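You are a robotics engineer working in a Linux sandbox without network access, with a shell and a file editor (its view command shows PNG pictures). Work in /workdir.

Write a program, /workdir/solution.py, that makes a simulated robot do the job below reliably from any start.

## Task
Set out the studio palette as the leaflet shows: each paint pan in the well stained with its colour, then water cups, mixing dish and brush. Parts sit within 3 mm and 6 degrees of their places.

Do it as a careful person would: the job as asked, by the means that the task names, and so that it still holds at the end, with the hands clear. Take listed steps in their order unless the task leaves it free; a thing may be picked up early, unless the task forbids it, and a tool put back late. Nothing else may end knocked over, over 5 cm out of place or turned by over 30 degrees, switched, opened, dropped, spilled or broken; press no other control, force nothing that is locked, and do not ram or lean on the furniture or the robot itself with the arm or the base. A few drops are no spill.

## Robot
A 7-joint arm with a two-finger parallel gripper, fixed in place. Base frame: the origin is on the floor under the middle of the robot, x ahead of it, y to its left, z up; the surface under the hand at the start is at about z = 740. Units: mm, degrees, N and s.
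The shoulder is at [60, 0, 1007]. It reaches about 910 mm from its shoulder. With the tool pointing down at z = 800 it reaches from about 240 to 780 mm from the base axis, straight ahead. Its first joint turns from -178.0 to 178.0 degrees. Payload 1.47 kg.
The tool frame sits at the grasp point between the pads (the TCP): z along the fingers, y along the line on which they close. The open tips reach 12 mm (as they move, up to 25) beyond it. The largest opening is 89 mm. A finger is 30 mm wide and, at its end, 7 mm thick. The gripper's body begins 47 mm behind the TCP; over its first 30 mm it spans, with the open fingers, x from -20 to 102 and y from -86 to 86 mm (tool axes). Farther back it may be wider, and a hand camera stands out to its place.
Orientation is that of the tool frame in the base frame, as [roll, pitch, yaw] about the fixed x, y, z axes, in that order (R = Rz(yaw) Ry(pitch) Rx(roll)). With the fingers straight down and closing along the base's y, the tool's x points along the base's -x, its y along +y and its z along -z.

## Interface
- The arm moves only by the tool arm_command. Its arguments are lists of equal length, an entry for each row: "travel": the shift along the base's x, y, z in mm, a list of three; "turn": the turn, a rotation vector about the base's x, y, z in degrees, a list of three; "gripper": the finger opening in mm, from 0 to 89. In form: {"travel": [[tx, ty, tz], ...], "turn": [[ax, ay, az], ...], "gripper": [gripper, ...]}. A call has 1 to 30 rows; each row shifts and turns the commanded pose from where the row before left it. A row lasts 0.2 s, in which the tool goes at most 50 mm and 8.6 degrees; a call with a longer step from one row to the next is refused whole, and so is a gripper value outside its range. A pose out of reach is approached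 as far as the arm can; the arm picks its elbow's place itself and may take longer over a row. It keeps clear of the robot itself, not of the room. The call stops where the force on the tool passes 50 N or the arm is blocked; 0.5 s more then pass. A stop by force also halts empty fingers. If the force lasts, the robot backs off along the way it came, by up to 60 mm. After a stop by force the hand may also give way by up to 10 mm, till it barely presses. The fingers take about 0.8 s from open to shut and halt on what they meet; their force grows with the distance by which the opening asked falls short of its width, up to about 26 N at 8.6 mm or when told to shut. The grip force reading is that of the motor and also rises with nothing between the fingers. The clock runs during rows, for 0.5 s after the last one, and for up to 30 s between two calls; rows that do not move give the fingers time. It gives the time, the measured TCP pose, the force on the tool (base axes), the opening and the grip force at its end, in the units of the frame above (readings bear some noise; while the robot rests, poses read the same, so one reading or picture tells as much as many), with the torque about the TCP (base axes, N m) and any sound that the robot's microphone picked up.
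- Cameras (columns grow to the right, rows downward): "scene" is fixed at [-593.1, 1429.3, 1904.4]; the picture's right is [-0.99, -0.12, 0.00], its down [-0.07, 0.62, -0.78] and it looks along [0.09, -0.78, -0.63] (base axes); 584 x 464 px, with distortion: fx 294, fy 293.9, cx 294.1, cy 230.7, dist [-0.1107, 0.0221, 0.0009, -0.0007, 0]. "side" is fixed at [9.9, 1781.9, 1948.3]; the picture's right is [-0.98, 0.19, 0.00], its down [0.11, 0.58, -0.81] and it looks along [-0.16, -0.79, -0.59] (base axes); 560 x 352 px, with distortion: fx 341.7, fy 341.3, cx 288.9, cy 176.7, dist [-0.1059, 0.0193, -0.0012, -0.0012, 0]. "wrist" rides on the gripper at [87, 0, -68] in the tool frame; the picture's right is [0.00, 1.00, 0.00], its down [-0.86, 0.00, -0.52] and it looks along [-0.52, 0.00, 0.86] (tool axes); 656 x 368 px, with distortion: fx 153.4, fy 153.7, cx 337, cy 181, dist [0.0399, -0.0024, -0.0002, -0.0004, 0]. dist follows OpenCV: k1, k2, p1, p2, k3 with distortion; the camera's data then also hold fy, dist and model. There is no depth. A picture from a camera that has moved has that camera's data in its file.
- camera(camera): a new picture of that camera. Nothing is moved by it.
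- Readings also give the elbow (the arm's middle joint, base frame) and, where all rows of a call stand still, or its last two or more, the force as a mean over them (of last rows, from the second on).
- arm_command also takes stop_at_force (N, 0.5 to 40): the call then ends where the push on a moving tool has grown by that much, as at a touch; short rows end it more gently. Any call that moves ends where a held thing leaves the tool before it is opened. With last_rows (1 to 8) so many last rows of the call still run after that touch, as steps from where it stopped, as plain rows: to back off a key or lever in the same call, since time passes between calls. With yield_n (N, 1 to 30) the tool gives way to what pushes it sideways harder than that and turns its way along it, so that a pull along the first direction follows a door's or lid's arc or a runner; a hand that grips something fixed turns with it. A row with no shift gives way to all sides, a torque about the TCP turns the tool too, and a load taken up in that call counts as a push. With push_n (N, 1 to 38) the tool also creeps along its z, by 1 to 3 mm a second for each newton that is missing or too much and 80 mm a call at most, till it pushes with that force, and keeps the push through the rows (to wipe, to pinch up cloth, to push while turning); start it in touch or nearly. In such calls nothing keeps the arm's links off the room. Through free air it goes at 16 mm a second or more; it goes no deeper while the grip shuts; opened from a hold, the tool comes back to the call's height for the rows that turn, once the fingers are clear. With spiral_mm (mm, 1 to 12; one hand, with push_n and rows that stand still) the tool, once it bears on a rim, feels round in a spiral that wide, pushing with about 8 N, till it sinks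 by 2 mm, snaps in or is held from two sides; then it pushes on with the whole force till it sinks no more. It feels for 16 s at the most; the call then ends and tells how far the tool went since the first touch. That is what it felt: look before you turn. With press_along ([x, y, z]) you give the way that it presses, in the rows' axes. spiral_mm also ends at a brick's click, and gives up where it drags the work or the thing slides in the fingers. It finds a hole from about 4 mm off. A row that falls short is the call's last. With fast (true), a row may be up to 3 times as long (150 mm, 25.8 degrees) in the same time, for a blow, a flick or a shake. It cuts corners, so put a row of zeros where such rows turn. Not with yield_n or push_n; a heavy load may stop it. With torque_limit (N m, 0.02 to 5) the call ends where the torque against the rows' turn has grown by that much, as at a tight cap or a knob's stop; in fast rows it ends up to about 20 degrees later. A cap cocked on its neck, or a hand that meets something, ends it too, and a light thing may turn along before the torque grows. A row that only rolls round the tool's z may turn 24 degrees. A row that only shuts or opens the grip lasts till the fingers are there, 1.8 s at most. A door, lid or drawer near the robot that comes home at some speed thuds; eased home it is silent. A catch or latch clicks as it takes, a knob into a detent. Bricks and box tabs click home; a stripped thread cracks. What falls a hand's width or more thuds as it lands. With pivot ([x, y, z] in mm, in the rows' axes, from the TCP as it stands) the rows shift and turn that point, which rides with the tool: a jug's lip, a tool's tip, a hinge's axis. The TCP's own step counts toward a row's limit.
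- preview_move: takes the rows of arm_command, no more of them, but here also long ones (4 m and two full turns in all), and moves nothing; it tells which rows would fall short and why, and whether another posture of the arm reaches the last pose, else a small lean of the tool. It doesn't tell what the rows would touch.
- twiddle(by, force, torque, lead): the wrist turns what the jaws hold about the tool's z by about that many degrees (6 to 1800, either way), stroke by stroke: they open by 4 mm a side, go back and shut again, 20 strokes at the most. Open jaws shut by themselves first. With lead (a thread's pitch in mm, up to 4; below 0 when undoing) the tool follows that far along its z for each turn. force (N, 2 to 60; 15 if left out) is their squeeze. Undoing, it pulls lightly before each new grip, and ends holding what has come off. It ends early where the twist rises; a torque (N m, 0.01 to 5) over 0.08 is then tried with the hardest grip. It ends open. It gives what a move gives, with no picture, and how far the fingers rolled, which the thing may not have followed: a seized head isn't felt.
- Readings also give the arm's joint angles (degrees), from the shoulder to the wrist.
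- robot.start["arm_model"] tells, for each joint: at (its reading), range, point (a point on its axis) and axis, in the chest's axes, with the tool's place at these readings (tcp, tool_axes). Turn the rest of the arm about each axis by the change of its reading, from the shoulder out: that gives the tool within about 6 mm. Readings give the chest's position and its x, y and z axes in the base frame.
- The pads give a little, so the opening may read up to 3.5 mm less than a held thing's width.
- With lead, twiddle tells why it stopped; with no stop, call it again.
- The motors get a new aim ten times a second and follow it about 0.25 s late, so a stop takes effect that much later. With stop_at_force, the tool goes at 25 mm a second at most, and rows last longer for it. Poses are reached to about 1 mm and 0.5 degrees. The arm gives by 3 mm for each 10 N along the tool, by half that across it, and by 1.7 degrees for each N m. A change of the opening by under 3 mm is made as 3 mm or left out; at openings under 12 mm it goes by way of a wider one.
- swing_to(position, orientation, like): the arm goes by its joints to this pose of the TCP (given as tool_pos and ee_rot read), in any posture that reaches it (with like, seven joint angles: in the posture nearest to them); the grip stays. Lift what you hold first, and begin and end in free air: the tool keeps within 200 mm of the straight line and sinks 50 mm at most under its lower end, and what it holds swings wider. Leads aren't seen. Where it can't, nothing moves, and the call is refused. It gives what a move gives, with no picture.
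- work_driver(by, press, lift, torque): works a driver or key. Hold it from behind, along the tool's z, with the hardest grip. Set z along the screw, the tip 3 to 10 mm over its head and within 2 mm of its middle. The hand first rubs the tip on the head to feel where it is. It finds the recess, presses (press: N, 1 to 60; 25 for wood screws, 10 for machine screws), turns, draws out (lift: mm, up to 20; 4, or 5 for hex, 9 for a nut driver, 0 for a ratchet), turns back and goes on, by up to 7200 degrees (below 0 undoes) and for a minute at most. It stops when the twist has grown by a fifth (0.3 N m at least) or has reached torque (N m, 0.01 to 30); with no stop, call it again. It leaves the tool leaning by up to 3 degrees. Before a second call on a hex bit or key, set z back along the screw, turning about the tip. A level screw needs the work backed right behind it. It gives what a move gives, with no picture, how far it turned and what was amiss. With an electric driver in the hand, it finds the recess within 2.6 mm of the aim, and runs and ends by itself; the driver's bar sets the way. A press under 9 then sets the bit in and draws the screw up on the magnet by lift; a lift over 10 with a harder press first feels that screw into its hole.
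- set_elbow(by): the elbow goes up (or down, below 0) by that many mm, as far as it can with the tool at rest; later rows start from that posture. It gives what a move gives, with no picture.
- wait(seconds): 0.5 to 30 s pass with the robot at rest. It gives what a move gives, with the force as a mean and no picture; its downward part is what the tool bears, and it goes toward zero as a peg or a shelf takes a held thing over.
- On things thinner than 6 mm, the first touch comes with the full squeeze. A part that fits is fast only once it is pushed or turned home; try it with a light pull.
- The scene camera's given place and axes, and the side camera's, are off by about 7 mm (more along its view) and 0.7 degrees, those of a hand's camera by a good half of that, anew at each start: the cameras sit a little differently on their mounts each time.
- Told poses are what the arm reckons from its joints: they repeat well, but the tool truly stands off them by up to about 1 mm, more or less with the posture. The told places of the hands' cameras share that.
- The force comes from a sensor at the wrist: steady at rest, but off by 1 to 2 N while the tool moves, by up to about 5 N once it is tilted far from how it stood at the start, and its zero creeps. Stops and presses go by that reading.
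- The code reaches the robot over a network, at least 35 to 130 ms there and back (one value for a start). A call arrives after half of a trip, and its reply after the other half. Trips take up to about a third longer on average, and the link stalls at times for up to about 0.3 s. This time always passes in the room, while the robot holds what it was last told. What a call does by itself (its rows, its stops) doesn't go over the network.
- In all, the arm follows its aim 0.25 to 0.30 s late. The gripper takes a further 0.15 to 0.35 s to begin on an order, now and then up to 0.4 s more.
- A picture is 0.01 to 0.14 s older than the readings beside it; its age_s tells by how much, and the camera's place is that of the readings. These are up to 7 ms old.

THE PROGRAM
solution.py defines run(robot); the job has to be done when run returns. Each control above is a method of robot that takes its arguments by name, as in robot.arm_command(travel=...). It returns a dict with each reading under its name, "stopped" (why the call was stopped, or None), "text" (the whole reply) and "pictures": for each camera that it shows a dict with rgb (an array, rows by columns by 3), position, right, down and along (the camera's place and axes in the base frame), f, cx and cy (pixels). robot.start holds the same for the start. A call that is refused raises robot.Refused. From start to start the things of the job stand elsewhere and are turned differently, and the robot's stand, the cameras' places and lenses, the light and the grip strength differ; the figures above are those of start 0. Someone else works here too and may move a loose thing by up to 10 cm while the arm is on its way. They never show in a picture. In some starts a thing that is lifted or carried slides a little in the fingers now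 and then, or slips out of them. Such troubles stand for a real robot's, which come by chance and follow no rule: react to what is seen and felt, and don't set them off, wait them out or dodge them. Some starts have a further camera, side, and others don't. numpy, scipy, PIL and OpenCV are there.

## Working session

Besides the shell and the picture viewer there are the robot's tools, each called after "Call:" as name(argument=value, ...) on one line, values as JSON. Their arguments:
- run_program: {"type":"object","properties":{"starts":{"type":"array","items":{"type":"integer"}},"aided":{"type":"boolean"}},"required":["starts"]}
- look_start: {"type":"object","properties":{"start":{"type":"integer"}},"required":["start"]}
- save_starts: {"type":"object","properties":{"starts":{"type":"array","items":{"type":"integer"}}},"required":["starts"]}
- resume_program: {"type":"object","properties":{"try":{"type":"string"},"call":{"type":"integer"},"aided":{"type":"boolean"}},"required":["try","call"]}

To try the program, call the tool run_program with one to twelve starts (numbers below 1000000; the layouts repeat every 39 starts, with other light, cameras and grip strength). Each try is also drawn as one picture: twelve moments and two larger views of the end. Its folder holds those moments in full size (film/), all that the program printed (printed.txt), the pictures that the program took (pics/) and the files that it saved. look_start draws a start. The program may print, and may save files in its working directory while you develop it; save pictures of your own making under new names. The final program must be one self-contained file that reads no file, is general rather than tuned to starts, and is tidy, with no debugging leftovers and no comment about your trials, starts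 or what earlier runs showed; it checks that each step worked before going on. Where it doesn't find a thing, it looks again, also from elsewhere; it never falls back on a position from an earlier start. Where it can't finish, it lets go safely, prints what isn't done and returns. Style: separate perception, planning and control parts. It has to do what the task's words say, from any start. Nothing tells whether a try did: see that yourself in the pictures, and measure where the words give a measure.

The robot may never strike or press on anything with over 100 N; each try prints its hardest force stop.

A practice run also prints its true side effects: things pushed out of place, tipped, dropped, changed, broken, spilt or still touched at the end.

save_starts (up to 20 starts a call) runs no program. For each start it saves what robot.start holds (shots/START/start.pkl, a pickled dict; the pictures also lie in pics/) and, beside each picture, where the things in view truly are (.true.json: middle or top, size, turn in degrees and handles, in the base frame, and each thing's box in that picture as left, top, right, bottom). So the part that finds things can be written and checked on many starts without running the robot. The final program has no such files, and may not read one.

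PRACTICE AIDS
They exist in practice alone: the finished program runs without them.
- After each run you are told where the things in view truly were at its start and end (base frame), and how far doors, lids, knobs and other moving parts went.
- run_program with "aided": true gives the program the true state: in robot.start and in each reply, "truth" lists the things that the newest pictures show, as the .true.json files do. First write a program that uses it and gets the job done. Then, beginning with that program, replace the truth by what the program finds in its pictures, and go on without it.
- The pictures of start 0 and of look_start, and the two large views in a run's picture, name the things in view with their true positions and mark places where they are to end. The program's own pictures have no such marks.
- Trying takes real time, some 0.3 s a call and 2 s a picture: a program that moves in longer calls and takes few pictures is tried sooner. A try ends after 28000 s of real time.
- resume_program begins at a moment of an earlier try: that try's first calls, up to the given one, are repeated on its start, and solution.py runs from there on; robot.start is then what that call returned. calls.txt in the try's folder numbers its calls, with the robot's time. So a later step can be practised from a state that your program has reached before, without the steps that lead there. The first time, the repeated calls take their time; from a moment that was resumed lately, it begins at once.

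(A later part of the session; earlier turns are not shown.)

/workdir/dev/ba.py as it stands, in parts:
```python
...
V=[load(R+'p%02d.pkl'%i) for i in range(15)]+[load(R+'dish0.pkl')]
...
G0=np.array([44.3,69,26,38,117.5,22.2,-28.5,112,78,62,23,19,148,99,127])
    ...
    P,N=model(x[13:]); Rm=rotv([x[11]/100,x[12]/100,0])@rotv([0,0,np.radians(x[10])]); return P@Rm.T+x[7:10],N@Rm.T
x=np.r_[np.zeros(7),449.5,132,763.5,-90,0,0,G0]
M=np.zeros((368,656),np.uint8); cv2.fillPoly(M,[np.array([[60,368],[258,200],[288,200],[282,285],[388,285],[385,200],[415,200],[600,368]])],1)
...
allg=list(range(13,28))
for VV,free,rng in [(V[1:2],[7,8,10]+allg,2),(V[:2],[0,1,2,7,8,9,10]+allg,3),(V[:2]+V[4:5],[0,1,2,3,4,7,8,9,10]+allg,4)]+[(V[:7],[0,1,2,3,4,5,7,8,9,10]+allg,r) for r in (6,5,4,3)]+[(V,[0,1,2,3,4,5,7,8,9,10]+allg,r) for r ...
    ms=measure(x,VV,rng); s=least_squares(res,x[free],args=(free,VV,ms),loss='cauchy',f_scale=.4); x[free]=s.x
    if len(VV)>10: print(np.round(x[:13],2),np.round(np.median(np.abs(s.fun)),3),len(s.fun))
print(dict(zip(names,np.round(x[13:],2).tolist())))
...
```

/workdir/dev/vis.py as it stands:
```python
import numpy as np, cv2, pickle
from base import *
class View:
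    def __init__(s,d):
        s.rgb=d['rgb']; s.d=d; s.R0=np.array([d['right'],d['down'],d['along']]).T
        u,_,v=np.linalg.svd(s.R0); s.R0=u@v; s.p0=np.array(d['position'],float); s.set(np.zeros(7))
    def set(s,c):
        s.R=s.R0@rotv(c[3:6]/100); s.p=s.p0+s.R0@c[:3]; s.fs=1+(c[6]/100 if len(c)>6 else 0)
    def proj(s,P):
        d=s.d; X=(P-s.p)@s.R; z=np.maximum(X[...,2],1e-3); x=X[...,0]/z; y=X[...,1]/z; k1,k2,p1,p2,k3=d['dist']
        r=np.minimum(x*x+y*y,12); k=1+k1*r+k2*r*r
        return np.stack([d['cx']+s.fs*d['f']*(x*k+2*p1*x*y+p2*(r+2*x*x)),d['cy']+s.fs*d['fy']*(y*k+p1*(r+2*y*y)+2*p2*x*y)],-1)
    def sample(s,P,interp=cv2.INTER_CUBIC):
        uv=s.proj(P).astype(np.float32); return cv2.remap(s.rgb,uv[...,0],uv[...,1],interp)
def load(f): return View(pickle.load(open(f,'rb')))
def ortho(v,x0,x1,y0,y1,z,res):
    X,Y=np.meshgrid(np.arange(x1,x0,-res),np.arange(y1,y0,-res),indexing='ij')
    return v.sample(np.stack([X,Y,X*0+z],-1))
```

```bash
cd /workdir/dev; python3 - <<'E'
s=open('ba.py').read()
s=s.replace("[(V[1:2],[7,8,10]+allg,2),(V[:2],[0,1,2,7,8,9,10]+allg,3),(V[:2]+V[4:5],[0,1,2,3,4,7,8,9,10]+allg,4)]+[(V[:7],[0,1,2,3,4,5,7,8,9,10]+allg,r) for r in (6,5,4,3)]","[(V[1:2],[7,8,10]+allg,2),(V[:2],[7,8,9,10]+allg,3)]+[(V[:7],[0,1,2,7,8,9,10],r) for r in (8,7,6,5,4)]+[(V[:7],[0,1,2,3,4,5,7,8,9,10]+allg,r) for r in (6,5,4,3)]")
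s=s.replace("763.5,-90,0,0,G0]","760,-90,0,0,G0*1.02]").replace("if len(VV)>10: print(np.round(x[:13],2)","if rng<3: print(np.round(x[:13],2).tolist()")
open('ba.py','w').write(s)
E
time python3 ba.py
```

```text
[0.0, 0.0, 0.0, 0.0, 0.0, 0.0, 0.0, 449.69, 132.02, 760.0, -90.01, 0.0, 0.0] 0.106 410
[0.14, 0.79, -9.2, -0.68, 0.28, -0.03, 0.0, 447.33, 130.66, 764.83, -89.99, 0.0, 0.0] 0.204 5352
[0.14, 0.79, -9.2, -0.68, 0.28, -0.03, 0.0, 447.33, 130.66, 764.83, -89.99, 0.0, 0.0] 0.204 5352
[0.19, 0.9, -9.15, -0.62, 0.25, -0.03, -0.12, 447.31, 130.65, 764.91, -89.99, 0.04, -0.14] 0.2 5352
[0.19, 0.9, -9.15, -0.62, 0.25, -0.03, -0.12, 447.31, 130.65, 764.91, -89.99, 0.04, -0.14] 0.2 5355
{'a': 46.08, 'b': 72.13, 'w': 27.41, 'l': 39.37, 'c': 122.13, 'sv': 23.05, 'du': -30.02, 'dw': 117.61, 'dl': 81.71, 'cu': 64.03, 'cv': 24.01, 'cr': 19.8, 'ou': 153.25, 'ob': 103.16, 'of': 132.16}
445 0.19 [0.3  0.07 0.52] 0.18
403 0.15 [ 0.2   0.08 -0.03] 0.1
351 0.16 [0.08 0.2  0.13] 0.07
359 0.13 [0.09 0.12 0.02] 0.11
421 0.3 [-0.22 -0.16 -0.65] 0.14
406 0.14 [ 0.06  0.22 -0.22] 0.1
384 0.31 [ 0.22 -0.5  -0.04] 0.14
364 0.19 [-0.12  0.16 -0.08] 0.12
363 0.37 [-0.48 -0.21 -0.21] 0.15
342 0.24 [0.2  0.09 0.18] 0.12
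309 0.15 [-0.09 -0.13  0.05] 0.15
254 0.26 [-0.01 -0.43  0.08] 0.2
324 0.16 [-0.11 -0.05  0.18] 0.17
66 0.2 [-0.13  0.25 -0.01] 0.09
239 0.28 [-0.48 -0.05 -0.1 ] 0.18
318 0.2 [-0.03 -0.16 -0.25] 0.15
real	0m9.790s
user	0m14.670s
sys	0m0.124s
```

```bash
mkdir -p /workdir/src; cd /workdir/src; cat > 00_head.py <<'E'
"""Sets out the studio palette: paint pans, water cups, mixing dish and brush.

The file has five parts: geometry and the shapes of things, perception (the
wrist camera), planning (postures, grips, places), control (the arm) and the
job itself.  Lengths are in mm and angles in degrees; a pose is a 4 x 4 matrix.
"""
import itertools

import cv2
import numpy as np
from scipy.optimize import linear_sum_assignment
from scipy.spatial.transform import Rotation

# =============================================================================
# Geometry
# =============================================================================

X, Y, Z = np.eye(3)


def unit(v):
    v = np.asarray(v, float)
    return v / (np.linalg.norm(v, axis=-1, keepdims=True) + 1e-12)


def turn(vector):
    """Rotation matrix of a rotation vector in degrees."""
    return cv2.Rodrigues(np.radians(np.asarray(vector, float)))[0]


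def turn_vector(matrix):
    return Rotation.from_matrix(matrix).as_rotvec(degrees=True)


def angle_between(a, b):
    return float(np.degrees(np.arccos(np.clip(unit(a) @ unit(b), -1, 1))))


def bearing(v):
    return float(np.degrees(np.arctan2(v[1], v[0])))


def wrap(angle, period=360.0):
    return (angle + period / 2) % period - period / 2


def pose(position=(0, 0, 0), rotation=None):
    t = np.eye(4)
    t[:3, 3] = position
    if rotation is not None:
        t[:3, :3] = rotation
    return t


def inverse(t):
    return pose(-t[:3, 3] @ t[:3, :3], t[:3, :3].T)


def carry(t, points):
    """Points of a pose's own frame, given in the frame that the pose is told in."""
    return np.asarray(points, float) @ t[:3, :3].T + t[:3, 3]


def shifted(t, by):
    return pose(t[:3, 3] + by, t[:3, :3])


def nudged(t, step):
    """A pose shifted by step[:3] and turned by step[3:], in its own axes."""
    return t @ pose(step[:3], turn(step[3:6]))


def difference(a, b):
    """The step that nudges pose a to pose b."""
    d = inverse(a) @ b
    return np.r_[d[:3, 3], turn_vector(d[:3, :3])]


def hand_axes(heading, lean=0.0):
    """Tool axes pointing down, camera toward the heading, fingers leaning that way."""
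    return turn(Z * heading) @ turn(-Y * lean) @ np.diag([1.0, -1.0, -1.0])


def corners(low, high):
    return np.array(list(itertools.product(*zip(low, high))), float)


E
cat > 10_shapes.py <<'E'
# =============================================================================
# The things, as the leaflet shows them
# =============================================================================

# The palette's frame lies in its top face: x to the right, y toward the back row.
TABLE_GUESS = 740.0
PALETTE_LOW, PALETTE_HIGH = np.array([-153.0, -132.0]), np.array([153.0, 103.0])
MAT_LEVEL, TABLE_LEVEL, WELL_DEPTH = -14.0, -25.0, 6.0
PLAY = 0.7

PAN_SIZE = np.array([26.0, 38.0, 16.0])
CUP_RADIUS, CUP_HEIGHT = 19.0, 34.0
DISH_SIZE = np.array([116.0, 80.0, 30.0])

# The pan wells in the leaflet's order: x, y, turn and the colour printed for each.
PAN_WELLS = {
    "grey": (92, 72, 0, (125, 130, 145)),
    "black": (46, 72, 0, (45, 45, 48)),
    "blue": (0, 72, 0, (45, 60, 185)),
    "teal": (-46, 72, 0, (45, 160, 165)),
    "green": (-92, 72, 0, (55, 135, 50)),
    "white": (-122, 23, 90, (220, 220, 225)),
    "beige": (-122, -23, 90, (205, 175, 140)),
    "purple": (122, -23, 90, (95, 45, 150)),
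    "brown": (122, 23, 90, (100, 60, 40)),
    "yellow": (-92, -72, 0, (225, 210, 35)),
    "gold": (-46, -72, 0, (190, 140, 35)),
    "orange": (0, -72, 0, (230, 115, 35)),
    "red": (46, -72, 0, (200, 35, 40)),
    "pink": (92, -72, 0, (225, 100, 165)),
}
CUP_WELLS = ((64.0, 24.0), (64.0, -24.0))
DISH_WELL = (-30.0, 0.0)


def ring(radius, z, count):
    """Points of a level circle and their outward directions."""
    a = np.linspace(0, 2 * np.pi, count, endpoint=False)
    out = np.c_[np.cos(a), np.sin(a), np.zeros(count)]
    return out * radius + Z * z, out


def frame_line(width, length, z, spacing, share=0.8):
    """Points on the sides of a level rectangle and their outward directions."""
    points, out = [], []
    for across, along, half, run in ((X, Y, width / 2, length), (Y, X, length / 2, width)):
        steps = np.linspace(-0.5, 0.5, max(2, round(run * share / spacing) + 1)) * run * share
        for side in (-1, 1):
            points += [across * side * half + along * s + Z * z for s in steps]
            out += [across * side] * len(steps)
    return np.array(points), np.array(out)


def palette_edges():
    """The edges of the palette's top face: points and the way to their bright side."""
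    pieces = []
    for x, y, angle, _ in PAN_WELLS.values():
        width, length = (PAN_SIZE[1::-1] if angle else PAN_SIZE[:2]) + 2 * PLAY
        points, out = frame_line(width, length, 0, 6, 0.7)
        pieces.append((points + (x, y, 0), out))
    for x, y in CUP_WELLS:
        points, out = ring(CUP_RADIUS + PLAY, 0, 20)
        pieces.append((points + (x, y, 0), out))
    points, out = frame_line(*(DISH_SIZE[:2] + 2 * PLAY), 0, 6, 0.9)
    pieces.append((points + (*DISH_WELL, 0), out))
    points, out = frame_line(*(PALETTE_HIGH - PALETTE_LOW), 0, 7, 0.85)
    pieces.append((points + (*(PALETTE_HIGH + PALETTE_LOW) / 2, 0), -out))
    return tuple(np.vstack(column) for column in zip(*pieces))


# The hand, in the tool's frame.
CAMERA_PLACE = np.array([87.0, 0.0, -68.0])
CAMERA_AXIS = unit([-0.52, 0.0, 0.86])
OPEN = 89.0


def tip_reach(opening):
    """How far the fingertips stand beyond the TCP; they swing on an arc."""
    return float(np.sqrt(52.0 ** 2 - (opening / 2 - 10.0) ** 2) - 26.6)


E
cat > 20_view.py <<'E'
# =============================================================================
# Perception: pictures
# =============================================================================


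class Mount:
    """How the wrist camera truly sits, against its told place (in its own axes)."""

    def __init__(self):
        self.error = np.zeros(6)


class View:
    """A picture of the wrist camera with the state of the hand that took it."""

    def __init__(self, picture, tool, opening, mount):
        self.rgb = np.asarray(picture["rgb"], np.float32)
        axes = np.array([picture["right"], picture["down"], picture["along"]], float).T
        self.told = pose(picture["position"], Rotation.from_matrix(axes).as_matrix())
        self.focal = np.array([picture["f"], picture.get("fy", picture["f"])])
        self.middle = np.array([picture["cx"], picture["cy"]])
        self.distortion = picture.get("dist", [0.0] * 5)
        self.tool, self.opening, self.mount = tool, opening, mount
        self.smooth = cv2.GaussianBlur(self.rgb, (0, 0), 0.6)
        self.refresh()

    def refresh(self):
        """Takes over the newest knowledge of the camera's mount."""
        self.camera = nudged(self.told, self.mount.error)
        self.eye = self.camera[:3, 3]
        self.clear = self._unhidden()

    def project(self, points, camera=None):
        camera = self.camera if camera is None else camera
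        local = (points - camera[:3, 3]) @ camera[:3, :3]
        depth = np.maximum(local[..., 2], 1e-3)
        x, y = local[..., 0] / depth, local[..., 1] / depth
        k1, k2, p1, p2, k3 = self.distortion
        r = np.minimum(x * x + y * y, 9.0)
        k = 1 + r * (k1 + r * (k2 + r * k3))
        u = x * k + 2 * p1 * x * y + p2 * (r + 2 * x * x)
        v = y * k + 2 * p2 * x * y + p1 * (r + 2 * y * y)
        return np.stack([u, v], -1) * self.focal + self.middle

    def _unhidden(self):
        """The pixels that the hand does not cover."""
        mask = np.ones(self.rgb.shape[:2], np.uint8)
        half, tip = self.opening / 2, tip_reach(self.opening)
        pieces = [corners((-20, -60, -70), (30, 60, -43))]
        for side in (-1, 1):
            knuckle = corners((-17, side * (half - 1), tip - 62), (17, side * (half + 19), tip - 38))
            pieces.append(np.vstack([corners((-12, side * (half - 1), tip - 1),
                                             (12, side * (half + 8), tip + 1)),
                                     corners((-16, side * (half - 1), tip - 40),
                                             (16, side * (half + 11), tip - 16))]))
            pieces.append(np.vstack([knuckle, corners((-20, side * 10, -70), (22, side * 60, -60))]))
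        for piece in pieces:
            outline = np.clip(self.project(carry(self.tool, piece)), -2000, 2000)
            cv2.fillConvexPoly(mask, cv2.convexHull(np.round(outline).astype(np.int32)), 0)
        mask[:2], mask[-2:], mask[:, :2], mask[:, -2:] = 0, 0, 0, 0
        return mask

    def shows(self, pixels):
        return pick(self.clear, pixels) > 0

    def flattened(self, points):
        """The colours at a grid of points, and where they are in sight."""
        pixels = self.project(points)
        return sample(self.rgb, pixels), self.shows(pixels)


def sample(image, pixels, mode=cv2.INTER_LINEAR):
    """An image's values at pixels of shape (rows, columns, 2)."""
    pixels = np.clip(pixels, -50, 5000).astype(np.float32)
    return cv2.remap(image, pixels, None, mode, borderMode=cv2.BORDER_REPLICATE)


def pick(image, pixels):
    """An image's values at the nearest pixels."""
    column = np.clip(pixels[..., 0] + 0.5, 0, image.shape[1] - 1).astype(np.intp)
    row = np.clip(pixels[..., 1] + 0.5, 0, image.shape[0] - 1).astype(np.intp)
    return image[row, column]


def level_grid(frame, low, high, z, step):
    """Points of a level patch of a frame: rows run along its y, columns along its x."""
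    x, y = np.meshgrid(np.arange(low[0], high[0], step), np.arange(low[1], high[1], step))
    return carry(frame, np.stack([x, y, np.full_like(x, z, dtype=float)], -1))


def crossings(view, points, along, toward):
    """Pixels of edge points and the picture's directions across the edges."""
    pixels = view.project(points)
    run = unit(view.project(points + 0.1 * along) - pixels)
    across = np.stack([-run[..., 1], run[..., 0]], -1)
    side = ((view.project(points + 0.1 * toward) - pixels) * across).sum(-1)
    return pixels, across * np.where(side < 0, -1.0, 1.0)[..., None]


def best_peaks(response, offsets):
    """Place and height of the highest inner peak of each row of responses."""
    inner = response[:, 1:-1]
    peak = (inner >= response[:, :-2]) & (inner > response[:, 2:])
    index = np.where(peak, inner, -1e9).argmax(1) + 1
    rows = np.arange(len(response))
    a, b, c = (response[rows, index + k] for k in (-1, 0, 1))
    part = np.clip(0.5 * (a - c) / np.minimum(a - 2 * b + c, -1e-6), -1, 1)
    return offsets[index] + part * (offsets[1] - offsets[0]), np.where(peak.any(1), b, 0.0)


def solve(residuals, start, spread, softness, rounds=4):
    """Robust least squares about a prior of zero; gives the values and the residuals."""
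    values = np.array(start, float)
    free = np.nonzero(spread)[0]
    prior = np.diag(1.0 / np.asarray(spread, float)[free] ** 2)
    misfit = residuals(values)
    steps = np.eye(len(values))[free] * 0.01
    slope = np.stack([(residuals(values + step) - misfit) / 0.01 for step in steps], 1)
    for _ in range(rounds):
        weight = 1 / (1 + (misfit / softness) ** 2) ** 2 / softness ** 2
        change = np.linalg.solve((slope.T * weight) @ slope + prior,
                                 -(slope.T * weight) @ misfit - prior @ values[free])
        values[free] += change
        misfit = misfit + slope @ change
    return values, misfit


# =============================================================================
# Perception: the palette, and the camera's mount
# =============================================================================

EDGE_POINTS, EDGE_BRIGHT = palette_edges()


def opponent(rgb):
    """Lightness and two colour contrasts."""
    r, g, b = np.moveaxis(np.asarray(rgb, np.float32), -1, 0)
    return np.stack([(r + g + b) / 3, r - g, (r + g) / 2 - b], -1)


def palette_pattern(step, radius):
    """The palette on its mat from above, with the palette's origin in the middle."""
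    size = 2 * radius + 1
    fine = 4
    image = np.full((size * fine, size * fine, 3), (110, 120, 130), np.float32)

    def paint(low, high, colour):
        a, b = (tuple(int(v) for v in np.round((np.array(c) / step + radius + 0.5) * fine))
                for c in (low, high))
        cv2.rectangle(image, a, b, colour, -1)

    paint(PALETTE_LOW, PALETTE_HIGH, (205, 205, 205))
    for x, y, angle, colour in PAN_WELLS.values():
        half = (PAN_SIZE[1::-1] if angle else PAN_SIZE[:2]) / 2
        paint((x, y) - half, (x, y) + half, colour)
    return cv2.resize(image, (size, size), interpolation=cv2.INTER_AREA)


def spot_palette(view):
    """Rough pose of the palette in a picture and how well it matches (0 to 1)."""
    step, radius, z = 6.0, 30, TABLE_GUESS - TABLE_LEVEL
    low = np.array([-500.0, -1000.0])
    fine, seen = view.flattened(level_grid(np.eye(4), low - step / 3, (1102, 1002), z, step / 3))

    def detail(rgb, valid):
        flat = opponent(rgb) * valid[..., None]
        around = cv2.GaussianBlur(flat, (0, 0), 5) / (cv2.GaussianBlur(valid, (0, 0), 5)[..., None] + 1e-3)
        return ((flat - around) * valid[..., None]).astype(np.float32)

    valid = (cv2.blur(seen.astype(np.float32), (3, 3))[1::3, 1::3] > 0.99).astype(np.float32)
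    image = detail(cv2.blur(fine, (3, 3))[1::3, 1::3], valid)
    pattern = palette_pattern(step, radius)
    pattern = detail(pattern, np.ones(pattern.shape[:2], np.float32))
    best = (0.0, np.eye(4))
    for angle in range(0, 360, 5):
        spin = cv2.getRotationMatrix2D((radius, radius), -angle, 1)
        turned = cv2.warpAffine(pattern, spin, pattern.shape[:2])
        match = cv2.matchTemplate(image, turned, cv2.TM_CCORR)
        row, column = np.unravel_index(match.argmax(), match.shape)
        window = image[row:row + len(turned), column:column + len(turned)]
        score = match[row, column] / (np.linalg.norm(window) * np.linalg.norm(turned) + 1e-6)
        if score > best[0]:
            x, y = low + step * (np.array([column, row]) + radius)
            best = (float(score), pose((x, y, z), turn(Z * angle)))
    return best[1], best[0]


def palette_marks(view, palette, reach, usable=None, slide=0):
    """Where a picture shows the palette's edges: indices, pixels and directions.

    With slide, the whole outline is first shifted by up to so many pixels.
    """
    points, bright = carry(palette, EDGE_POINTS), EDGE_BRIGHT @ palette[:3, :3].T
    pixels, across = crossings(view, points, np.cross(bright, palette[:3, 2]), bright)
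    good = view.shows(pixels - 2 * across) & view.shows(pixels + 2 * across)
    index = np.nonzero(good if usable is None else good & usable)[0]
    pixels, across = pixels[index], across[index]
    if len(index) < 10:
        return index[:0], pixels[:0], across[:0]
    grey = view.smooth.mean(2)
    if slide:
        shifts = np.array(list(itertools.product(range(-slide, slide + 1), repeat=2)))
        trial = pixels + shifts[:, None]
        gain = sample(grey, trial + 2 * across) - sample(grey, trial - 2 * across)
        pixels = pixels + shifts[np.clip(gain, -30, 30).sum(1).argmax()]
    offsets = np.arange(-reach, reach + 0.01, 0.25)
    line = pixels[:, None] + across[:, None] * offsets[:, None]
    rise = (sample(grey, line + across[:, None] / 2, cv2.INTER_CUBIC)
            - sample(grey, line - across[:, None] / 2, cv2.INTER_CUBIC))
    offset, height = best_peaks(rise, offsets)
    found = height > 5
    return index[found], (pixels + across * offset[:, None])[found], across[found]


def calibrate(views, palette, mount):
    """Fits the palette's pose and the camera's mount to several views, the newest last.

    Gives the pose and the share of the edge points that were met.
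    """
    base = pose(palette[:3, 3], turn(Z * bearing(palette[:3, 0])))
    values = np.r_[mount.error, np.zeros(6)]
    spread = [3, 3, 6, 0.4, 0.4, 0.4, 30, 30, 10, 0, 0, 10]
    for reach, slide in ((4, 12), (4, 0), (3, 0), (2, 0), (2, 0)):
        marks = [palette_marks(v, palette, reach, slide=slide * (v is views[-1])) for v in views]

        def residuals(trial):
            points = carry(nudged(base, trial[6:]), EDGE_POINTS)
            return np.concatenate([
                ((v.project(points[i], nudged(v.told, trial[:6])) - seen) * across).sum(1)
                for v, (i, seen, across) in zip(views, marks)])

        for softness in (8, 3, 1.5) if slide else (reach / 3,):
            values, misfit = solve(residuals, values, spread, softness)
        mount.error, palette = values[:6].copy(), nudged(base, values[6:])
        for view in views:
            view.refresh()
    expected = sum(v.shows(v.project(carry(palette, EDGE_POINTS))).sum() for v in views)
    return palette, float((np.abs(misfit) < 1).sum() / max(expected, 1))


E
cd ..; cat > dev/build.sh <<'E'
#!/bin/bash
# build.sh [tail]: concatenates the parts
cd /workdir; cat src/[0-9]*.py > dev/sol.py
cp dev/sol.py solution.py
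for t in "$@"; do cat dev/$t >> solution.py; done
E
chmod +x dev/build.sh; dev/build.sh; cd dev; cat > t1.py <<'E'
from sol import *
import pickle,time
def rpy(r): return Rotation.from_euler('xyz', r, degrees=True).as_matrix()
ims=[]
for i in range(39):
    s=pickle.load(open(f'../shots/{i}/start.pkl','rb')); m=Mount()
    v=View(s['pictures']['wrist'],pose(s['tool_pos'],rpy(s['ee_rot'])),s['width'],m)
    t=time.time(); T,sc=spot_palette(v); t1=time.time()-t
    T2,q=calibrate([v],T,m)
    print(i,np.round(T[:3,3]),round(bearing(T[:3,0])),round(sc,2),round(t1,1),'|',np.round(T2[:3,3]),round(bearing(T2[:3,0]),1),round(q,2),np.round(m.error,1))
E
python3 t1.py
```

```text
0 [442. 122. 765.] -90 0.73 0.7 | [449. 130. 759.] -90.0 0.99 [-0.1  0.2 -1.9 -0.2  0.1  0.1]
1 [436. 338. 765.] -45 0.8 0.6 | [435. 338. 762.] -45.2 0.98 [ 0.   0.2 -1.   0.3 -0.2 -0.1]
2 [292. 404. 765.] -45 0.75 0.6 | [294. 406. 765.] -44.9 1.0 [-0.   0.  -0.2  0.1 -0.  -0. ]
3 [364. 398. 765.] -45 0.64 0.5 | [365. 403. 762.] -44.7 0.99 [-0.   0.1 -0.8 -0.3 -0.1 -0.1]
4 [442.  26. 765.] -90 0.71 0.6 | [441.  26. 765.] -90.1 0.98 [ 0.   0.  -0.1  0.1 -0.2 -0.1]
5 [292. 410. 765.] -45 0.71 0.6 | [292. 407. 771.] -45.0 0.98 [ 0.  -0.3  1.8  0.   0.   0. ]
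6 [400. 434. 765.] -45 0.6 0.6 | [403. 442. 763.] -45.6 0.98 [-0.1  0.1 -0.8 -0.3  0.1  0. ]
7 [388. 308. 765.] -45 0.78 0.5 | [389. 305. 768.] -44.9 0.98 [ 0.  -0.2  1.   0.1 -0.3 -0.2]
8 [328. 506. 765.] -45 0.68 0.7 | [327. 509. 763.] -45.1 0.99 [-0.   0.1 -0.5  0.1  0.2  0.1]
9 [358. 314. 765.] -45 0.57 0.6 | [359. 334. 756.] -44.8 0.97 [-0.2  0.4 -2.9  0.2  0.4  0.3]
10 [334. 440. 765.] -45 0.65 0.6 | [335. 440. 765.] -45.0 0.99 [-0.  -0.   0.1 -0.2 -0.1 -0.1]
11 [430. 404. 765.] -45 0.8 0.6 | [431. 401. 766.] -45.2 0.98 [ 0.  -0.1  0.4 -0.2 -0.1 -0.1]
12 [466. 368. 765.] -45 0.77 0.6 | [467. 370. 764.] -44.7 0.95 [-0.   0.  -0.3  0.   0.3  0.2]
13 [322. 374. 765.] -45 0.73 0.6 | [321. 373. 766.] -45.0 1.0 [ 0.  -0.   0.3  0.  -0.2 -0.1]
14 [442. -16. 765.] -90 0.64 0.6 | [445. -16. 765.] -90.2 0.91 [ 0.  -0.  -0.1  0.1  0.   0. ]
15 [358. 482. 765.] -45 0.71 0.5 | [360. 476. 772.] -44.8 0.97 [ 0.1 -0.3  2.  -0.3 -0.1 -0.1]
16 [400. 368. 765.] -45 0.84 0.6 | [402. 370. 765.] -44.9 0.98 [-0.  -0.  -0.2  0.1  0.2  0.1]
17 [322. 368. 765.] -45 0.8 0.7 | [324. 369. 768.] -44.8 0.99 [-0.  -0.1  0.8 -0.1  0.2  0.1]
18 [400. 296. 765.] -45 0.7 0.6 | [400. 298. 770.] -44.9 1.0 [-0.  -0.2  1.6 -0.1  0.1  0. ]
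19 [448.  26. 765.] -90 0.77 0.7 | [444.  25. 762.] -90.2 0.99 [ 0.   0.2 -0.8  0.4 -0.  -0. ]
20 [322. 374. 765.] -45 0.74 0.6 | [323. 373. 766.] -44.8 0.98 [ 0.  -0.   0.3  0.3  0.   0. ]
21 [388. 446. 765.] -45 0.79 0.7 | [396. 445. 761.] -44.5 0.98 [ 0.   0.1 -1.4 -0.4 -0.1 -0.1]
22 [436. -76. 765.] -90 0.75 0.6 | [442. -72. 761.] -90.0 0.98 [-0.   0.2 -1.4 -0.2  0.1  0.1]
23 [358. 410. 765.] -45 0.8 0.6 | [358. 404. 766.] -44.7 0.98 [ 0.1 -0.1  0.5 -0.2 -0.6 -0.4]
24 [370. 476. 765.] -45 0.78 0.6 | [369. 476. 762.] -45.1 0.97 [-0.   0.2 -1.   0.3 -0.5 -0.3]
25 [394. 296. 765.] -45 0.75 0.6 | [398. 298. 765.] -45.2 0.96 [-0.  -0.  -0.1 -0.3  0.1  0.1]
26 [442. -22. 765.] -90 0.75 0.5 | [448. -20. 762.] -90.4 0.97 [-0.   0.1 -1.  -0.2  0.1  0.1]
27 [328. 440. 765.] -45 0.79 0.6 | [321. 441. 770.] -44.7 0.78 [-0.  -0.2  1.5  0.3 -0.2 -0.1]
28 [358. 476. 765.] -45 0.65 0.6 | [361. 480. 763.] -44.8 0.99 [-0.   0.1 -0.6  0.   0.   0. ]
29 [436. 350. 765.] -45 0.73 0.6 | [437. 340. 767.] -45.1 0.97 [ 0.1 -0.1  0.6 -0.1 -0.4 -0.2]
30 [364. 332. 765.] -45 0.75 0.5 | [367. 336. 762.] -45.6 0.99 [-0.   0.1 -0.9 -0.2  0.2  0.1]
31 [364. 410. 765.] -45 0.8 0.6 | [367. 409. 765.] -44.9 0.98 [ 0.  -0.  -0.  -0.  -0.2 -0.1]
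32 [364. 404. 765.] -45 0.74 0.6 | [363. 403. 764.] -44.4 0.96 [ 0.   0.  -0.2 -0.1 -0.3 -0.2]
33 [358. 332. 765.] -45 0.73 0.6 | [361. 332. 761.] -45.3 0.99 [ 0.   0.2 -1.2  0.1  0.2  0.1]
34 [364. 338. 765.] -45 0.67 0.5 | [360. 338. 766.] -44.9 0.99 [ 0.  -0.   0.5  0.4 -0.1 -0.1]
35 [448.  38. 765.] -90 0.73 0.6 | [442.  29. 771.] -89.9 0.95 [ 0.1 -0.2  2.  -0.  -0.  -0. ]
36 [436. 116. 765.] -90 0.6 0.6 | [442. 131. 763.] -89.9 0.95 [-0.1  0.1 -0.9  0.   0.6  0.4]
37 [466. 374. 765.] -45 0.72 0.6 | [464. 375. 769.] -44.5 0.97 [-0.  -0.2  1.2 -0.1 -0.2 -0.1]
38 [364. 332. 765.] -45 0.76 0.5 | [363. 333. 772.] -44.9 0.99 [-0.  -0.3  2.2  0.4  0.4  0.3]
```

```bash
cd /workdir/src; cat > 40_kinematics.py <<'E'
# =============================================================================
# Planning: postures and paths
# =============================================================================


class Kinematics:
    """The arm's chain, from the model that the robot gives at the start."""

    def __init__(self, start):
        model = start["arm_model"]
        chest = pose(start["chest position"], np.array(start["chest axes"], float).T)
        self.zero = np.array(model["at"], float)
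        self.limits = np.array(model["range"], float)
        self.points = carry(chest, model["point"])
        self.axes = unit(np.array(model["axis"], float) @ chest[:3, :3].T)
        self.tool = pose(carry(chest, model["tcp"]), reading_pose(start)[:3, :3])
        self.shoulder = self.points[1]

    def forward(self, joints):
        """The tool's pose and how it changes with each joint (per degree)."""
        chain, points, axes = np.eye(4), [], []
        for point, axis, angle in zip(self.points, self.axes, joints - self.zero):
            points.append(chain[:3, :3] @ point + chain[:3, 3])
            axes.append(chain[:3, :3] @ axis)
            rotation = turn(axis * angle)
            chain = chain @ pose(point - rotation @ point, rotation)
        tool, axes = chain @ self.tool, np.array(axes)
        return tool, np.vstack([np.radians(np.cross(axes, tool[:3, 3] - points)).T / 5, axes.T])

    def azimuth(self, point):
        return bearing(point - self.shoulder)

    def spin(self, tool):
        """How far the camera's side is turned from pointing away from the robot."""
        outward = self.azimuth(tool[:3, 3])
        upright = Rotation.align_vectors([-Z], [tool[:3, 2]])[0].as_matrix()
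        return wrap(bearing(upright @ tool[:3, 0]) - outward)

    def posture(self, tool):
        """Elbow-up joint angles for a tool pose, well inside all limits, or None."""
        wrist = tool[:3, 3] - 247 * tool[:3, 2]
        if not 130 < np.linalg.norm((wrist - self.shoulder)[:2]) < 730:
            return None
        joints = np.array([self.azimuth(wrist), 15, 0, 100, 0, 60, -self.spin(tool)], float)
        for _ in range(40):
            now, slope = self.forward(joints)
            error = np.r_[(tool[:3, 3] - now[:3, 3]) / 5,
                          np.degrees(cv2.Rodrigues(tool[:3, :3] @ now[:3, :3].T)[0].ravel())]
            if np.abs(error).max() < 0.1:
                joints[6] = wrap(joints[6])
                inside = (joints > self.limits[:, 0] + 10) & (joints < self.limits[:, 1] - 10)
                return joints if inside.all() and joints[3] > 38 else None
            slope[:, 2] = 0
            change = slope.T @ np.linalg.solve(slope @ slope.T + 0.002 * np.eye(6), error)
            joints = joints + change * min(1.0, 25 / np.abs(change).max())
        return None

    def is_cramped(self, joints):
        room = np.minimum(joints - self.limits[:, 0], self.limits[:, 1] - joints)
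        return bool((room < (35, 15, 35, 5, 25, 15, 8)).any())

    def glide(self, start, end, joints):
        """Poses along a straight way, the wrist rolling the way that its joint allows."""
        first = -joints[6] + wrap(self.spin(start) + joints[6])
        roll = first - self.spin(end)
        unrolled = end[:3, :3] @ turn(-Z * roll)
        swing = turn_vector(unrolled @ start[:3, :3].T)
        shift = end[:3, 3] - start[:3, 3]
        total = swing + roll * start[:3, 2]
        count = int(max(np.linalg.norm(shift) / 44, np.linalg.norm(total) / 7.5)) + 1
        return [pose(start[:3, 3] + shift * s, turn(swing * s) @ start[:3, :3] @ turn(Z * roll * s))
                for s in np.arange(1, count + 1) / count]


def reading_pose(reading):
    return pose(reading["tool_pos"],
                Rotation.from_euler("xyz", reading["ee_rot"], degrees=True).as_matrix())


def between(start, end, step=44.0):
    """Poses along the straight way between two nearby poses."""
    shift, swing = end[:3, 3] - start[:3, 3], turn_vector(end[:3, :3] @ start[:3, :3].T)
    count = int(max(np.linalg.norm(shift) / step, np.linalg.norm(swing) / 7.5)) + 1
    return [pose(start[:3, 3] + shift * s, turn(swing * s) @ start[:3, :3])
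            for s in np.arange(1, count + 1) / count]


def hand_boxes(opening):
    """Boxes round the hand: both fingers, the body, the camera and the wrist."""
    half, tip = opening / 2, tip_reach(opening)
    return [((-15, half, tip - 40), (15, half + 9, tip)),
            ((-15, -half - 9, tip - 40), (15, -half, tip)),
            ((-20, -half - 24, -47), (20, half + 24, tip - 38)),
            ((-22, -half - 42, -77), (22, half + 42, -47)),
            ((20, -48, -90), (102, 48, -47)),
            ((-42, -62, -150), (42, 62, -77)),
            ((-52, -52, -290), (52, 52, -150))]


def lowest_point(tool, opening):
    """The height of the hand's lowest point."""
    return min(carry(tool, corners(*box))[:, 2].min() for box in hand_boxes(opening))


def viewpoint(target, distance, heading, lean, floor):
    """The tool's pose from which the camera faces a point, the hand above a floor."""
    axes = hand_axes(heading, lean)
    sight = axes @ CAMERA_AXIS
    tool = pose(target - sight * distance - axes @ CAMERA_PLACE, axes)
    short = max(0.0, floor - lowest_point(tool, OPEN))
    return shifted(tool, sight * short / sight[2])


E
cat > 60_arm.py <<'E'
# =============================================================================
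# Control
# =============================================================================


class Trouble(Exception):
    """A step did not work out; the job may try it again another way."""


class Arm:
    """Moves the tool and keeps track of where it is told to be and where it is."""

    def __init__(self, robot):
        self.robot = robot
        self.kinematics = Kinematics(robot.start)
        self.mount = Mount()
        self.grip = OPEN
        self._note(robot.start)
        self.aim = self.tool

    def _note(self, reading):
        self.tool = reading_pose(reading)
        self.opening = float(reading["width"])
        self.joints = np.array(reading["joint angles"], float)
        self.force = np.array(reading["contact_force"], float)

    def _rows(self, poses):
        steps = list(zip([self.aim] + poses, poses))
        return {"travel": [(b[:3, 3] - a[:3, 3]).tolist() for a, b in steps],
                "turn": [turn_vector(b[:3, :3] @ a[:3, :3].T).tolist() for a, b in steps],
                "gripper": [float(self.grip)] * len(poses)}

    def follow(self, poses, **options):
        """Runs through the poses; tells whether the last one was reached."""
        for first in range(0, len(poses), 30):
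            part = poses[first:first + 30]
            reading = self.robot.arm_command(**self._rows(part), **options)
            self._note(reading)
            off = difference(part[-1], self.tool)
            if reading["stopped"] or np.linalg.norm(off[:3]) > 5 or np.linalg.norm(off[3:]) > 3:
                self.aim = self.tool
                return False
            self.aim = part[-1]
        return True

    def can_follow(self, poses):
        stride = len(poses) // 29 + 1
        poses = poses[::-1][::stride][::-1]
        try:
            return "would fall short" not in self.robot.preview_move(**self._rows(poses))["text"]
        except self.robot.Refused:
            return False

    def move(self, target, step=44.0, **options):
        return self.follow(between(self.aim, target, step), **options)

    def set_grip(self, opening):
        self.grip = float(np.clip(opening, 0, OPEN))
        self.follow([self.aim])

    def swing(self, target):
        """Goes by the joints into the elbow-up posture of a pose."""
        joints = self.kinematics.posture(target)
        if joints is None:
            return False
        angles = Rotation.from_matrix(target[:3, :3]).as_euler("xyz", degrees=True)
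        try:
            reading = self.robot.swing_to(position=target[:3, 3].tolist(),
                                          orientation=angles.tolist(), like=joints.tolist())
        except self.robot.Refused:
            return False
        self._note(reading)
        there = np.linalg.norm(self.tool[:3, 3] - target[:3, 3]) < 3
        self.aim = target if there else self.tool
        return bool(there)

    def _raised(self, tool, floor):
        return shifted(tool, Z * max(0.0, floor - lowest_point(tool, self.opening)))

    def route(self, start, target, floor):
        """Poses that lead up, across and down to a target, the hand above a floor on the way."""
        first, last = self._raised(start, floor), self._raised(target, floor)
        across = [self._raised(t, floor) for t in self.kinematics.glide(first, last, self.joints)]
        poses = [start]
        for waypoint in [first] + across + [target]:
            if np.abs(difference(poses[-1], waypoint)).max() > 0.05:
                poses += between(poses[-1], waypoint, 48.0)
        return poses[1:] or [target]

    def travel(self, target, floor, hub, then=()):
        """Goes to a target from which the further poses are in reach.

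        Where the straight way would cramp the arm, it first changes posture over the hub.
        """
        poses = self.route(self.aim, target, floor)
        if not self.kinematics.is_cramped(self.joints) and self.can_follow(poses + list(then)):
            if self.follow(poses) and not self.kinematics.is_cramped(self.joints):
                return True
        for share in (0.5, 0.8, 0.0):
            spot = hub + (target[:3, 3] - hub) * (share, share, 0)
            twist = self.kinematics.azimuth(spot) - self.kinematics.azimuth(target[:3, 3])
            over = self._raised(pose(spot, turn(Z * twist) @ target[:3, :3]), floor + 55)
            if self.kinematics.posture(over) is None:
                continue
            self.move(self._raised(self.aim, floor + 55))
            if self.swing(over):
                poses = self.route(self.aim, target, floor)
                if self.can_follow(poses + list(then)):
                    return self.follow(poses)
        return False

    def look(self):
        picture = self.robot.camera(camera="wrist")["pictures"]["wrist"]
        return View(picture, self.tool, self.opening, self.mount)


E
cd ../dev; cat > log.py <<'E'


class _Logged:
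    def __init__(s, robot):
        import time
        s._r = robot; s.start = robot.start; s.Refused = robot.Refused; s.last = robot.start
        s.n = 0; s.shots = []; s.truth = robot.start.get('truth'); s.f = open('log.txt', 'w'); s.t0 = time.time(); s.tag = ''

    def note(s, *a):
        print(*a, file=s.f, flush=True)

    def __getattr__(s, name):
        import time, pickle
        def call(**k):
            s.n += 1
            opts = {a: b for a, b in k.items() if a not in ('travel', 'turn', 'gripper', 'position', 'orientation', 'like')}
            try:
                r = getattr(s._r, name)(**k)
            except s.Refused as e:
                s.note('  #%d' % s.n, name, 'REFUSED', e); raise
            if r.get('truth'): s.truth = r['truth']
            if name == 'camera':
                d = dict(r['pictures'][k['camera']]); d.update(tool_pos=s.last['tool_pos'], ee_rot=s.last['ee_rot'], width=s.last['width'], truth=r.get('truth'), tag=s.tag, call=s.n)
                d['rgb'] = cv2.imencode('.png', d['rgb'])[1]
                with open('shots.pkl', 'ab') as f: pickle.dump(d, f)
                s.note('  #%d shot %d %s' % (s.n, len(s.shots), s.tag)); s.shots.append(1)
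            elif name == 'preview_move':
                if 'short' in r['text']: s.note('  #%d' % s.n, r['text'][:200])
            else:
                s.last = r
                extra = [l for l in r['text'].split('\n') if l.split(':')[0] not in ('time', 'tool_pos', 'ee_rot', 'contact_force', 'wrist_torque', 'width', 'gripper_force', 'joint angles', 'elbow', 'chest position', 'chest axes') and not l.startswith('joints allow')]
                s.note('  #%d %.0fs' % (s.n, time.time() - s.t0), name[:5], len(k.get('travel', [])), opts or '', r['tool_pos'], r['ee_rot'], 'F', r['contact_force'], 'w', r['width'], r['gripper_force'], 'q', [round(a) for a in r['joint angles']], ' '.join(extra)[:260])
            return r
        return call
E
cat > gather.py <<'E'


def run(robot):
    import pickle
    robot=_Logged(robot); arm=Arm(robot); K=arm.kinematics
    v=View(robot.start['pictures']['wrist'],arm.tool,arm.opening,arm.mount)
    P,sc=spot_palette(v); P,q=calibrate([v],P,arm.mount); views=[v]
    def look(pt,dist,h,leans,tag):
        floor=P[2,3]+35; hub=P[:3,3]+Z*100
        for dh in (0,30,-30,60,-60):
          for l in leans:
            T=viewpoint(np.array(pt,float),dist,K.azimuth(pt)+h+dh,l,floor)
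            if K.posture(T) is not None and arm.travel(T,floor,hub):
                robot.tag=tag; return arm.look()
        robot.note('NO VIEW',tag)
    for dist,h,l in [(230,0,20),(190,60,10),(190,-60,20),(160,-100,0),(170,10,-5)]:
        views.append(look(P[:3,3],dist,h,(l,10,0),'cal'))
        P,q=calibrate(views,P,arm.mount); robot.note(np.round(P[:3,3],1),round(bearing(P[:3,0]),2),round(q,2),np.round(arm.mount.error,2))
    back=bearing(P[:3,1])
    for x,y in [(-110,-110),(-310,-110),(-310,110),(-110,110),(110,110),(310,110),(310,-110),(110,-110)]:
        pt=carry(P,(x,y,-5)); look(pt,220,wrap(back-K.azimuth(pt))*.5,(25,15,31,5,40,-5,-15) if y>0 else (15,5,25,-5,-15),'survey')
    th={}
    for t in robot.start['truth']+robot.truth: th[(t['name'],round(t['centre'][0]/8),round(t['centre'][1]/8))]=t
    sel=[t for t in th.values() if t['tilt']>2 or t['name'].split()[0] in('small','mixing','white','grey','black')]
    sel.sort(key=lambda t:-K.azimuth(np.array(t['centre'])))
    done=[]
    for i,t in enumerate(sel):
        c=np.array(t['centre'])
        if any(np.linalg.norm(c-d)<60 for d in done) and t['tilt']<40: continue
        done.append(c)
        for h in (-50,50)[::1 if len(done)%2 else -1]: look(c,140,h,(5,15,25,35,-5),t['name'])
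    pickle.dump(dict(P=P,err=arm.mount.error,truth=list(th.values())),open('cal.pkl','wb'))
E
cd ..; dev/build.sh log.py gather.py
```

```text
(no output)
```

Call:
run_program(starts=[1,2,4], aided=true)

```text
start 1: the program ran to its end; ended at 77 s after 75 calls; force stops 0; side effects: none; picture: runs/006_start1/film.png
truly, at the start (base frame, mm): green paint pan middle [609.0, 93.0, 759.0], turned 150.0 degrees; teal paint pan middle [708.0, 94.0, 759.0], turned -171.0 degrees; blue paint pan middle [560.0, 35.0, 759.0], turned 174.0 degrees; black paint pan middle [74.0, 429.0, 756.0], turned -61.0 degrees; grey paint pan middle [639.0, 3.0, 755.0], turned 100.0 degrees; brown paint pan middle [193.0, 370.0, 759.0], turned 88.0 degrees; purple paint pan middle [311.0, 486.0, 759.0], turned 78.0 degrees; pink paint pan middle [341.0, 642.0, 759.0], turned -164.0 degrees; red paint pan middle [541.0, 152.0, 759.0], turned -49.0 degrees; orange paint pan middle [551.0, -52.0, 754.0], turned 136.0 degrees; gold paint pan middle [657.0, 176.0, 759.0], turned -42.0 degrees; yellow paint pan middle [163.0, 530.0, 759.0], turned -49.0 degrees; beige paint pan middle [207.0, 513.0, 759.0], turned 142.0 degrees; white paint pan middle [770.0, 278.0, 753.0], turned 62.0 degrees; mixing dish middle [255.0, 586.0, 766.0], turned -32.0 degrees; small water cup middle [661.0, 320.0, 768.0], turned 39.0 degrees
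truly, at the end (base frame, mm): green paint pan middle [609.0, 93.0, 759.0], turned 150.0 degrees; teal paint pan middle [708.0, 94.0, 759.0], turned -171.0 degrees; blue paint pan middle [560.0, 35.0, 759.0], turned 174.0 degrees; black paint pan middle [74.0, 429.0, 756.0], turned -61.0 degrees; grey paint pan middle [639.0, 3.0, 755.0], turned 100.0 degrees; brown paint pan middle [193.0, 370.0, 759.0], turned 88.0 degrees; purple paint pan middle [311.0, 486.0, 759.0], turned 78.0 degrees; pink paint pan middle [341.0, 642.0, 759.0], turned -164.0 degrees; red paint pan middle [541.0, 152.0, 759.0], turned -49.0 degrees; orange paint pan middle [551.0, -53.0, 754.0], turned 136.0 degrees; gold paint pan middle [657.0, 176.0, 759.0], turned -42.0 degrees; yellow paint pan middle [163.0, 530.0, 759.0], turned -49.0 degrees; beige paint pan middle [207.0, 513.0, 759.0], turned 142.0 degrees; white paint pan middle [770.0, 278.0, 753.0], turned 62.0 degrees; mixing dish middle [285.0, 592.0, 766.0], turned -31.0 degrees; small water cup middle [661.0, 320.0, 768.0], turned 39.0 degrees

start 2: the program ran to its end; ended at 83 s after 87 calls; force stops 0; side effects: none; picture: runs/006_start2/film.png
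truly, at the start (base frame, mm): green paint pan middle [496.0, 194.0, 759.0], turned -24.0 degrees; teal paint pan middle [462.0, 156.0, 759.0], turned -140.0 degrees; blue paint pan middle [585.0, 141.0, 753.0], turned 144.0 degrees; black paint pan middle [216.0, 694.0, 759.0], turned 20.0 degrees; grey paint pan middle [484.0, 256.0, 759.0], turned -48.0 degrees; brown paint pan middle [110.0, 298.0, 753.0], turned 42.0 degrees; purple paint pan middle [280.0, 622.0, 759.0], turned 106.0 degrees; pink paint pan middle [42.0, 391.0, 756.0], turned 153.0 degrees; red paint pan middle [395.0, 238.0, 759.0], turned 77.0 degrees; orange paint pan middle [366.0, 161.0, 759.0], turned 79.0 degrees; gold paint pan middle [602.0, 199.0, 759.0], turned -1.0 degrees; yellow paint pan middle [44.0, 611.0, 759.0], turned -4.0 degrees; beige paint pan middle [66.0, 556.0, 759.0], turned -54.0 degrees; white paint pan middle [604.0, 362.0, 754.0], turned 30.0 degrees; mixing dish middle [145.0, 633.0, 766.0], turned -41.0 degrees; small water cup middle [641.0, 248.0, 768.0], turned 100.0 degrees
truly, at the end (base frame, mm): green paint pan middle [496.0, 194.0, 759.0], turned -24.0 degrees; teal paint pan middle [462.0, 156.0, 759.0], turned -140.0 degrees; blue paint pan middle [585.0, 141.0, 753.0], turned 144.0 degrees; black paint pan middle [216.0, 694.0, 759.0], turned 20.0 degrees; grey paint pan middle [484.0, 256.0, 759.0], turned -48.0 degrees; brown paint pan middle [110.0, 298.0, 753.0], turned 42.0 degrees; purple paint pan middle [280.0, 622.0, 759.0], turned 106.0 degrees; pink paint pan middle [42.0, 391.0, 756.0], turned 153.0 degrees; red paint pan middle [395.0, 238.0, 759.0], turned 77.0 degrees; orange paint pan middle [366.0, 161.0, 759.0], turned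 79.0 degrees; gold paint pan middle [602.0, 199.0, 759.0], turned -1.0 degrees; yellow paint pan middle [44.0, 611.0, 759.0], turned -4.0 degrees; beige paint pan middle [66.0, 556.0, 759.0], turned -54.0 degrees; white paint pan middle [604.0, 362.0, 754.0], turned 30.0 degrees; mixing dish middle [145.0, 633.0, 766.0], turned -41.0 degrees; small water cup middle [641.0, 248.0, 768.0], turned 100.0 degrees

start 4: the program ran to its end; ended at 81 s after 81 calls; force stops 0; side effects: none; picture: runs/006_start4/film.png
truly, at the start (base frame, mm): green paint pan middle [383.0, -359.0, 754.0], turned -41.0 degrees; teal paint pan middle [478.0, -338.0, 759.0], turned 69.0 degrees; blue paint pan middle [435.0, -267.0, 759.0], turned 133.0 degrees; black paint pan middle [240.0, 201.0, 753.0], turned -14.0 degrees; grey paint pan middle [324.0, -253.0, 759.0], turned -177.0 degrees; brown paint pan middle [294.0, 268.0, 759.0], turned -177.0 degrees; purple paint pan middle [596.0, 196.0, 759.0], turned 107.0 degrees; pink paint pan middle [603.0, 304.0, 759.0], turned 63.0 degrees; red paint pan middle [571.0, -308.0, 759.0], turned 127.0 degrees; orange paint pan middle [281.0, -28.0, 759.0], turned -164.0 degrees; gold paint pan middle [498.0, -238.0, 759.0], turned -1.0 degrees; yellow paint pan middle [457.0, 421.0, 748.0], turned -91.0 degrees; beige paint pan middle [390.0, 297.0, 759.0], turned -99.0 degrees; white paint pan middle [394.0, -165.0, 759.0], turned 44.0 degrees; mixing dish middle [500.0, 295.0, 766.0], turned -86.0 degrees; small water cup middle [657.0, -150.0, 759.0], turned 86.0 degrees
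truly, at the end (base frame, mm): green paint pan middle [383.0, -359.0, 754.0], turned -41.0 degrees; teal paint pan middle [478.0, -338.0, 759.0], turned 69.0 degrees; blue paint pan middle [435.0, -267.0, 759.0], turned 133.0 degrees; black paint pan middle [240.0, 201.0, 753.0], turned -14.0 degrees; grey paint pan middle [324.0, -253.0, 759.0], turned -177.0 degrees; brown paint pan middle [294.0, 268.0, 759.0], turned -177.0 degrees; purple paint pan middle [596.0, 196.0, 759.0], turned 107.0 degrees; pink paint pan middle [603.0, 304.0, 759.0], turned 63.0 degrees; red paint pan middle [571.0, -308.0, 759.0], turned 127.0 degrees; orange paint pan middle [281.0, -28.0, 759.0], turned -164.0 degrees; gold paint pan middle [498.0, -238.0, 759.0], turned -1.0 degrees; yellow paint pan middle [457.0, 421.0, 748.0], turned -91.0 degrees; beige paint pan middle [390.0, 297.0, 759.0], turned -99.0 degrees; white paint pan middle [394.0, -165.0, 759.0], turned 44.0 degrees; mixing dish middle [500.0, 295.0, 766.0], turned -86.0 degrees; small water cup middle [657.0, -150.0, 759.0], turned 86.0 degrees
```

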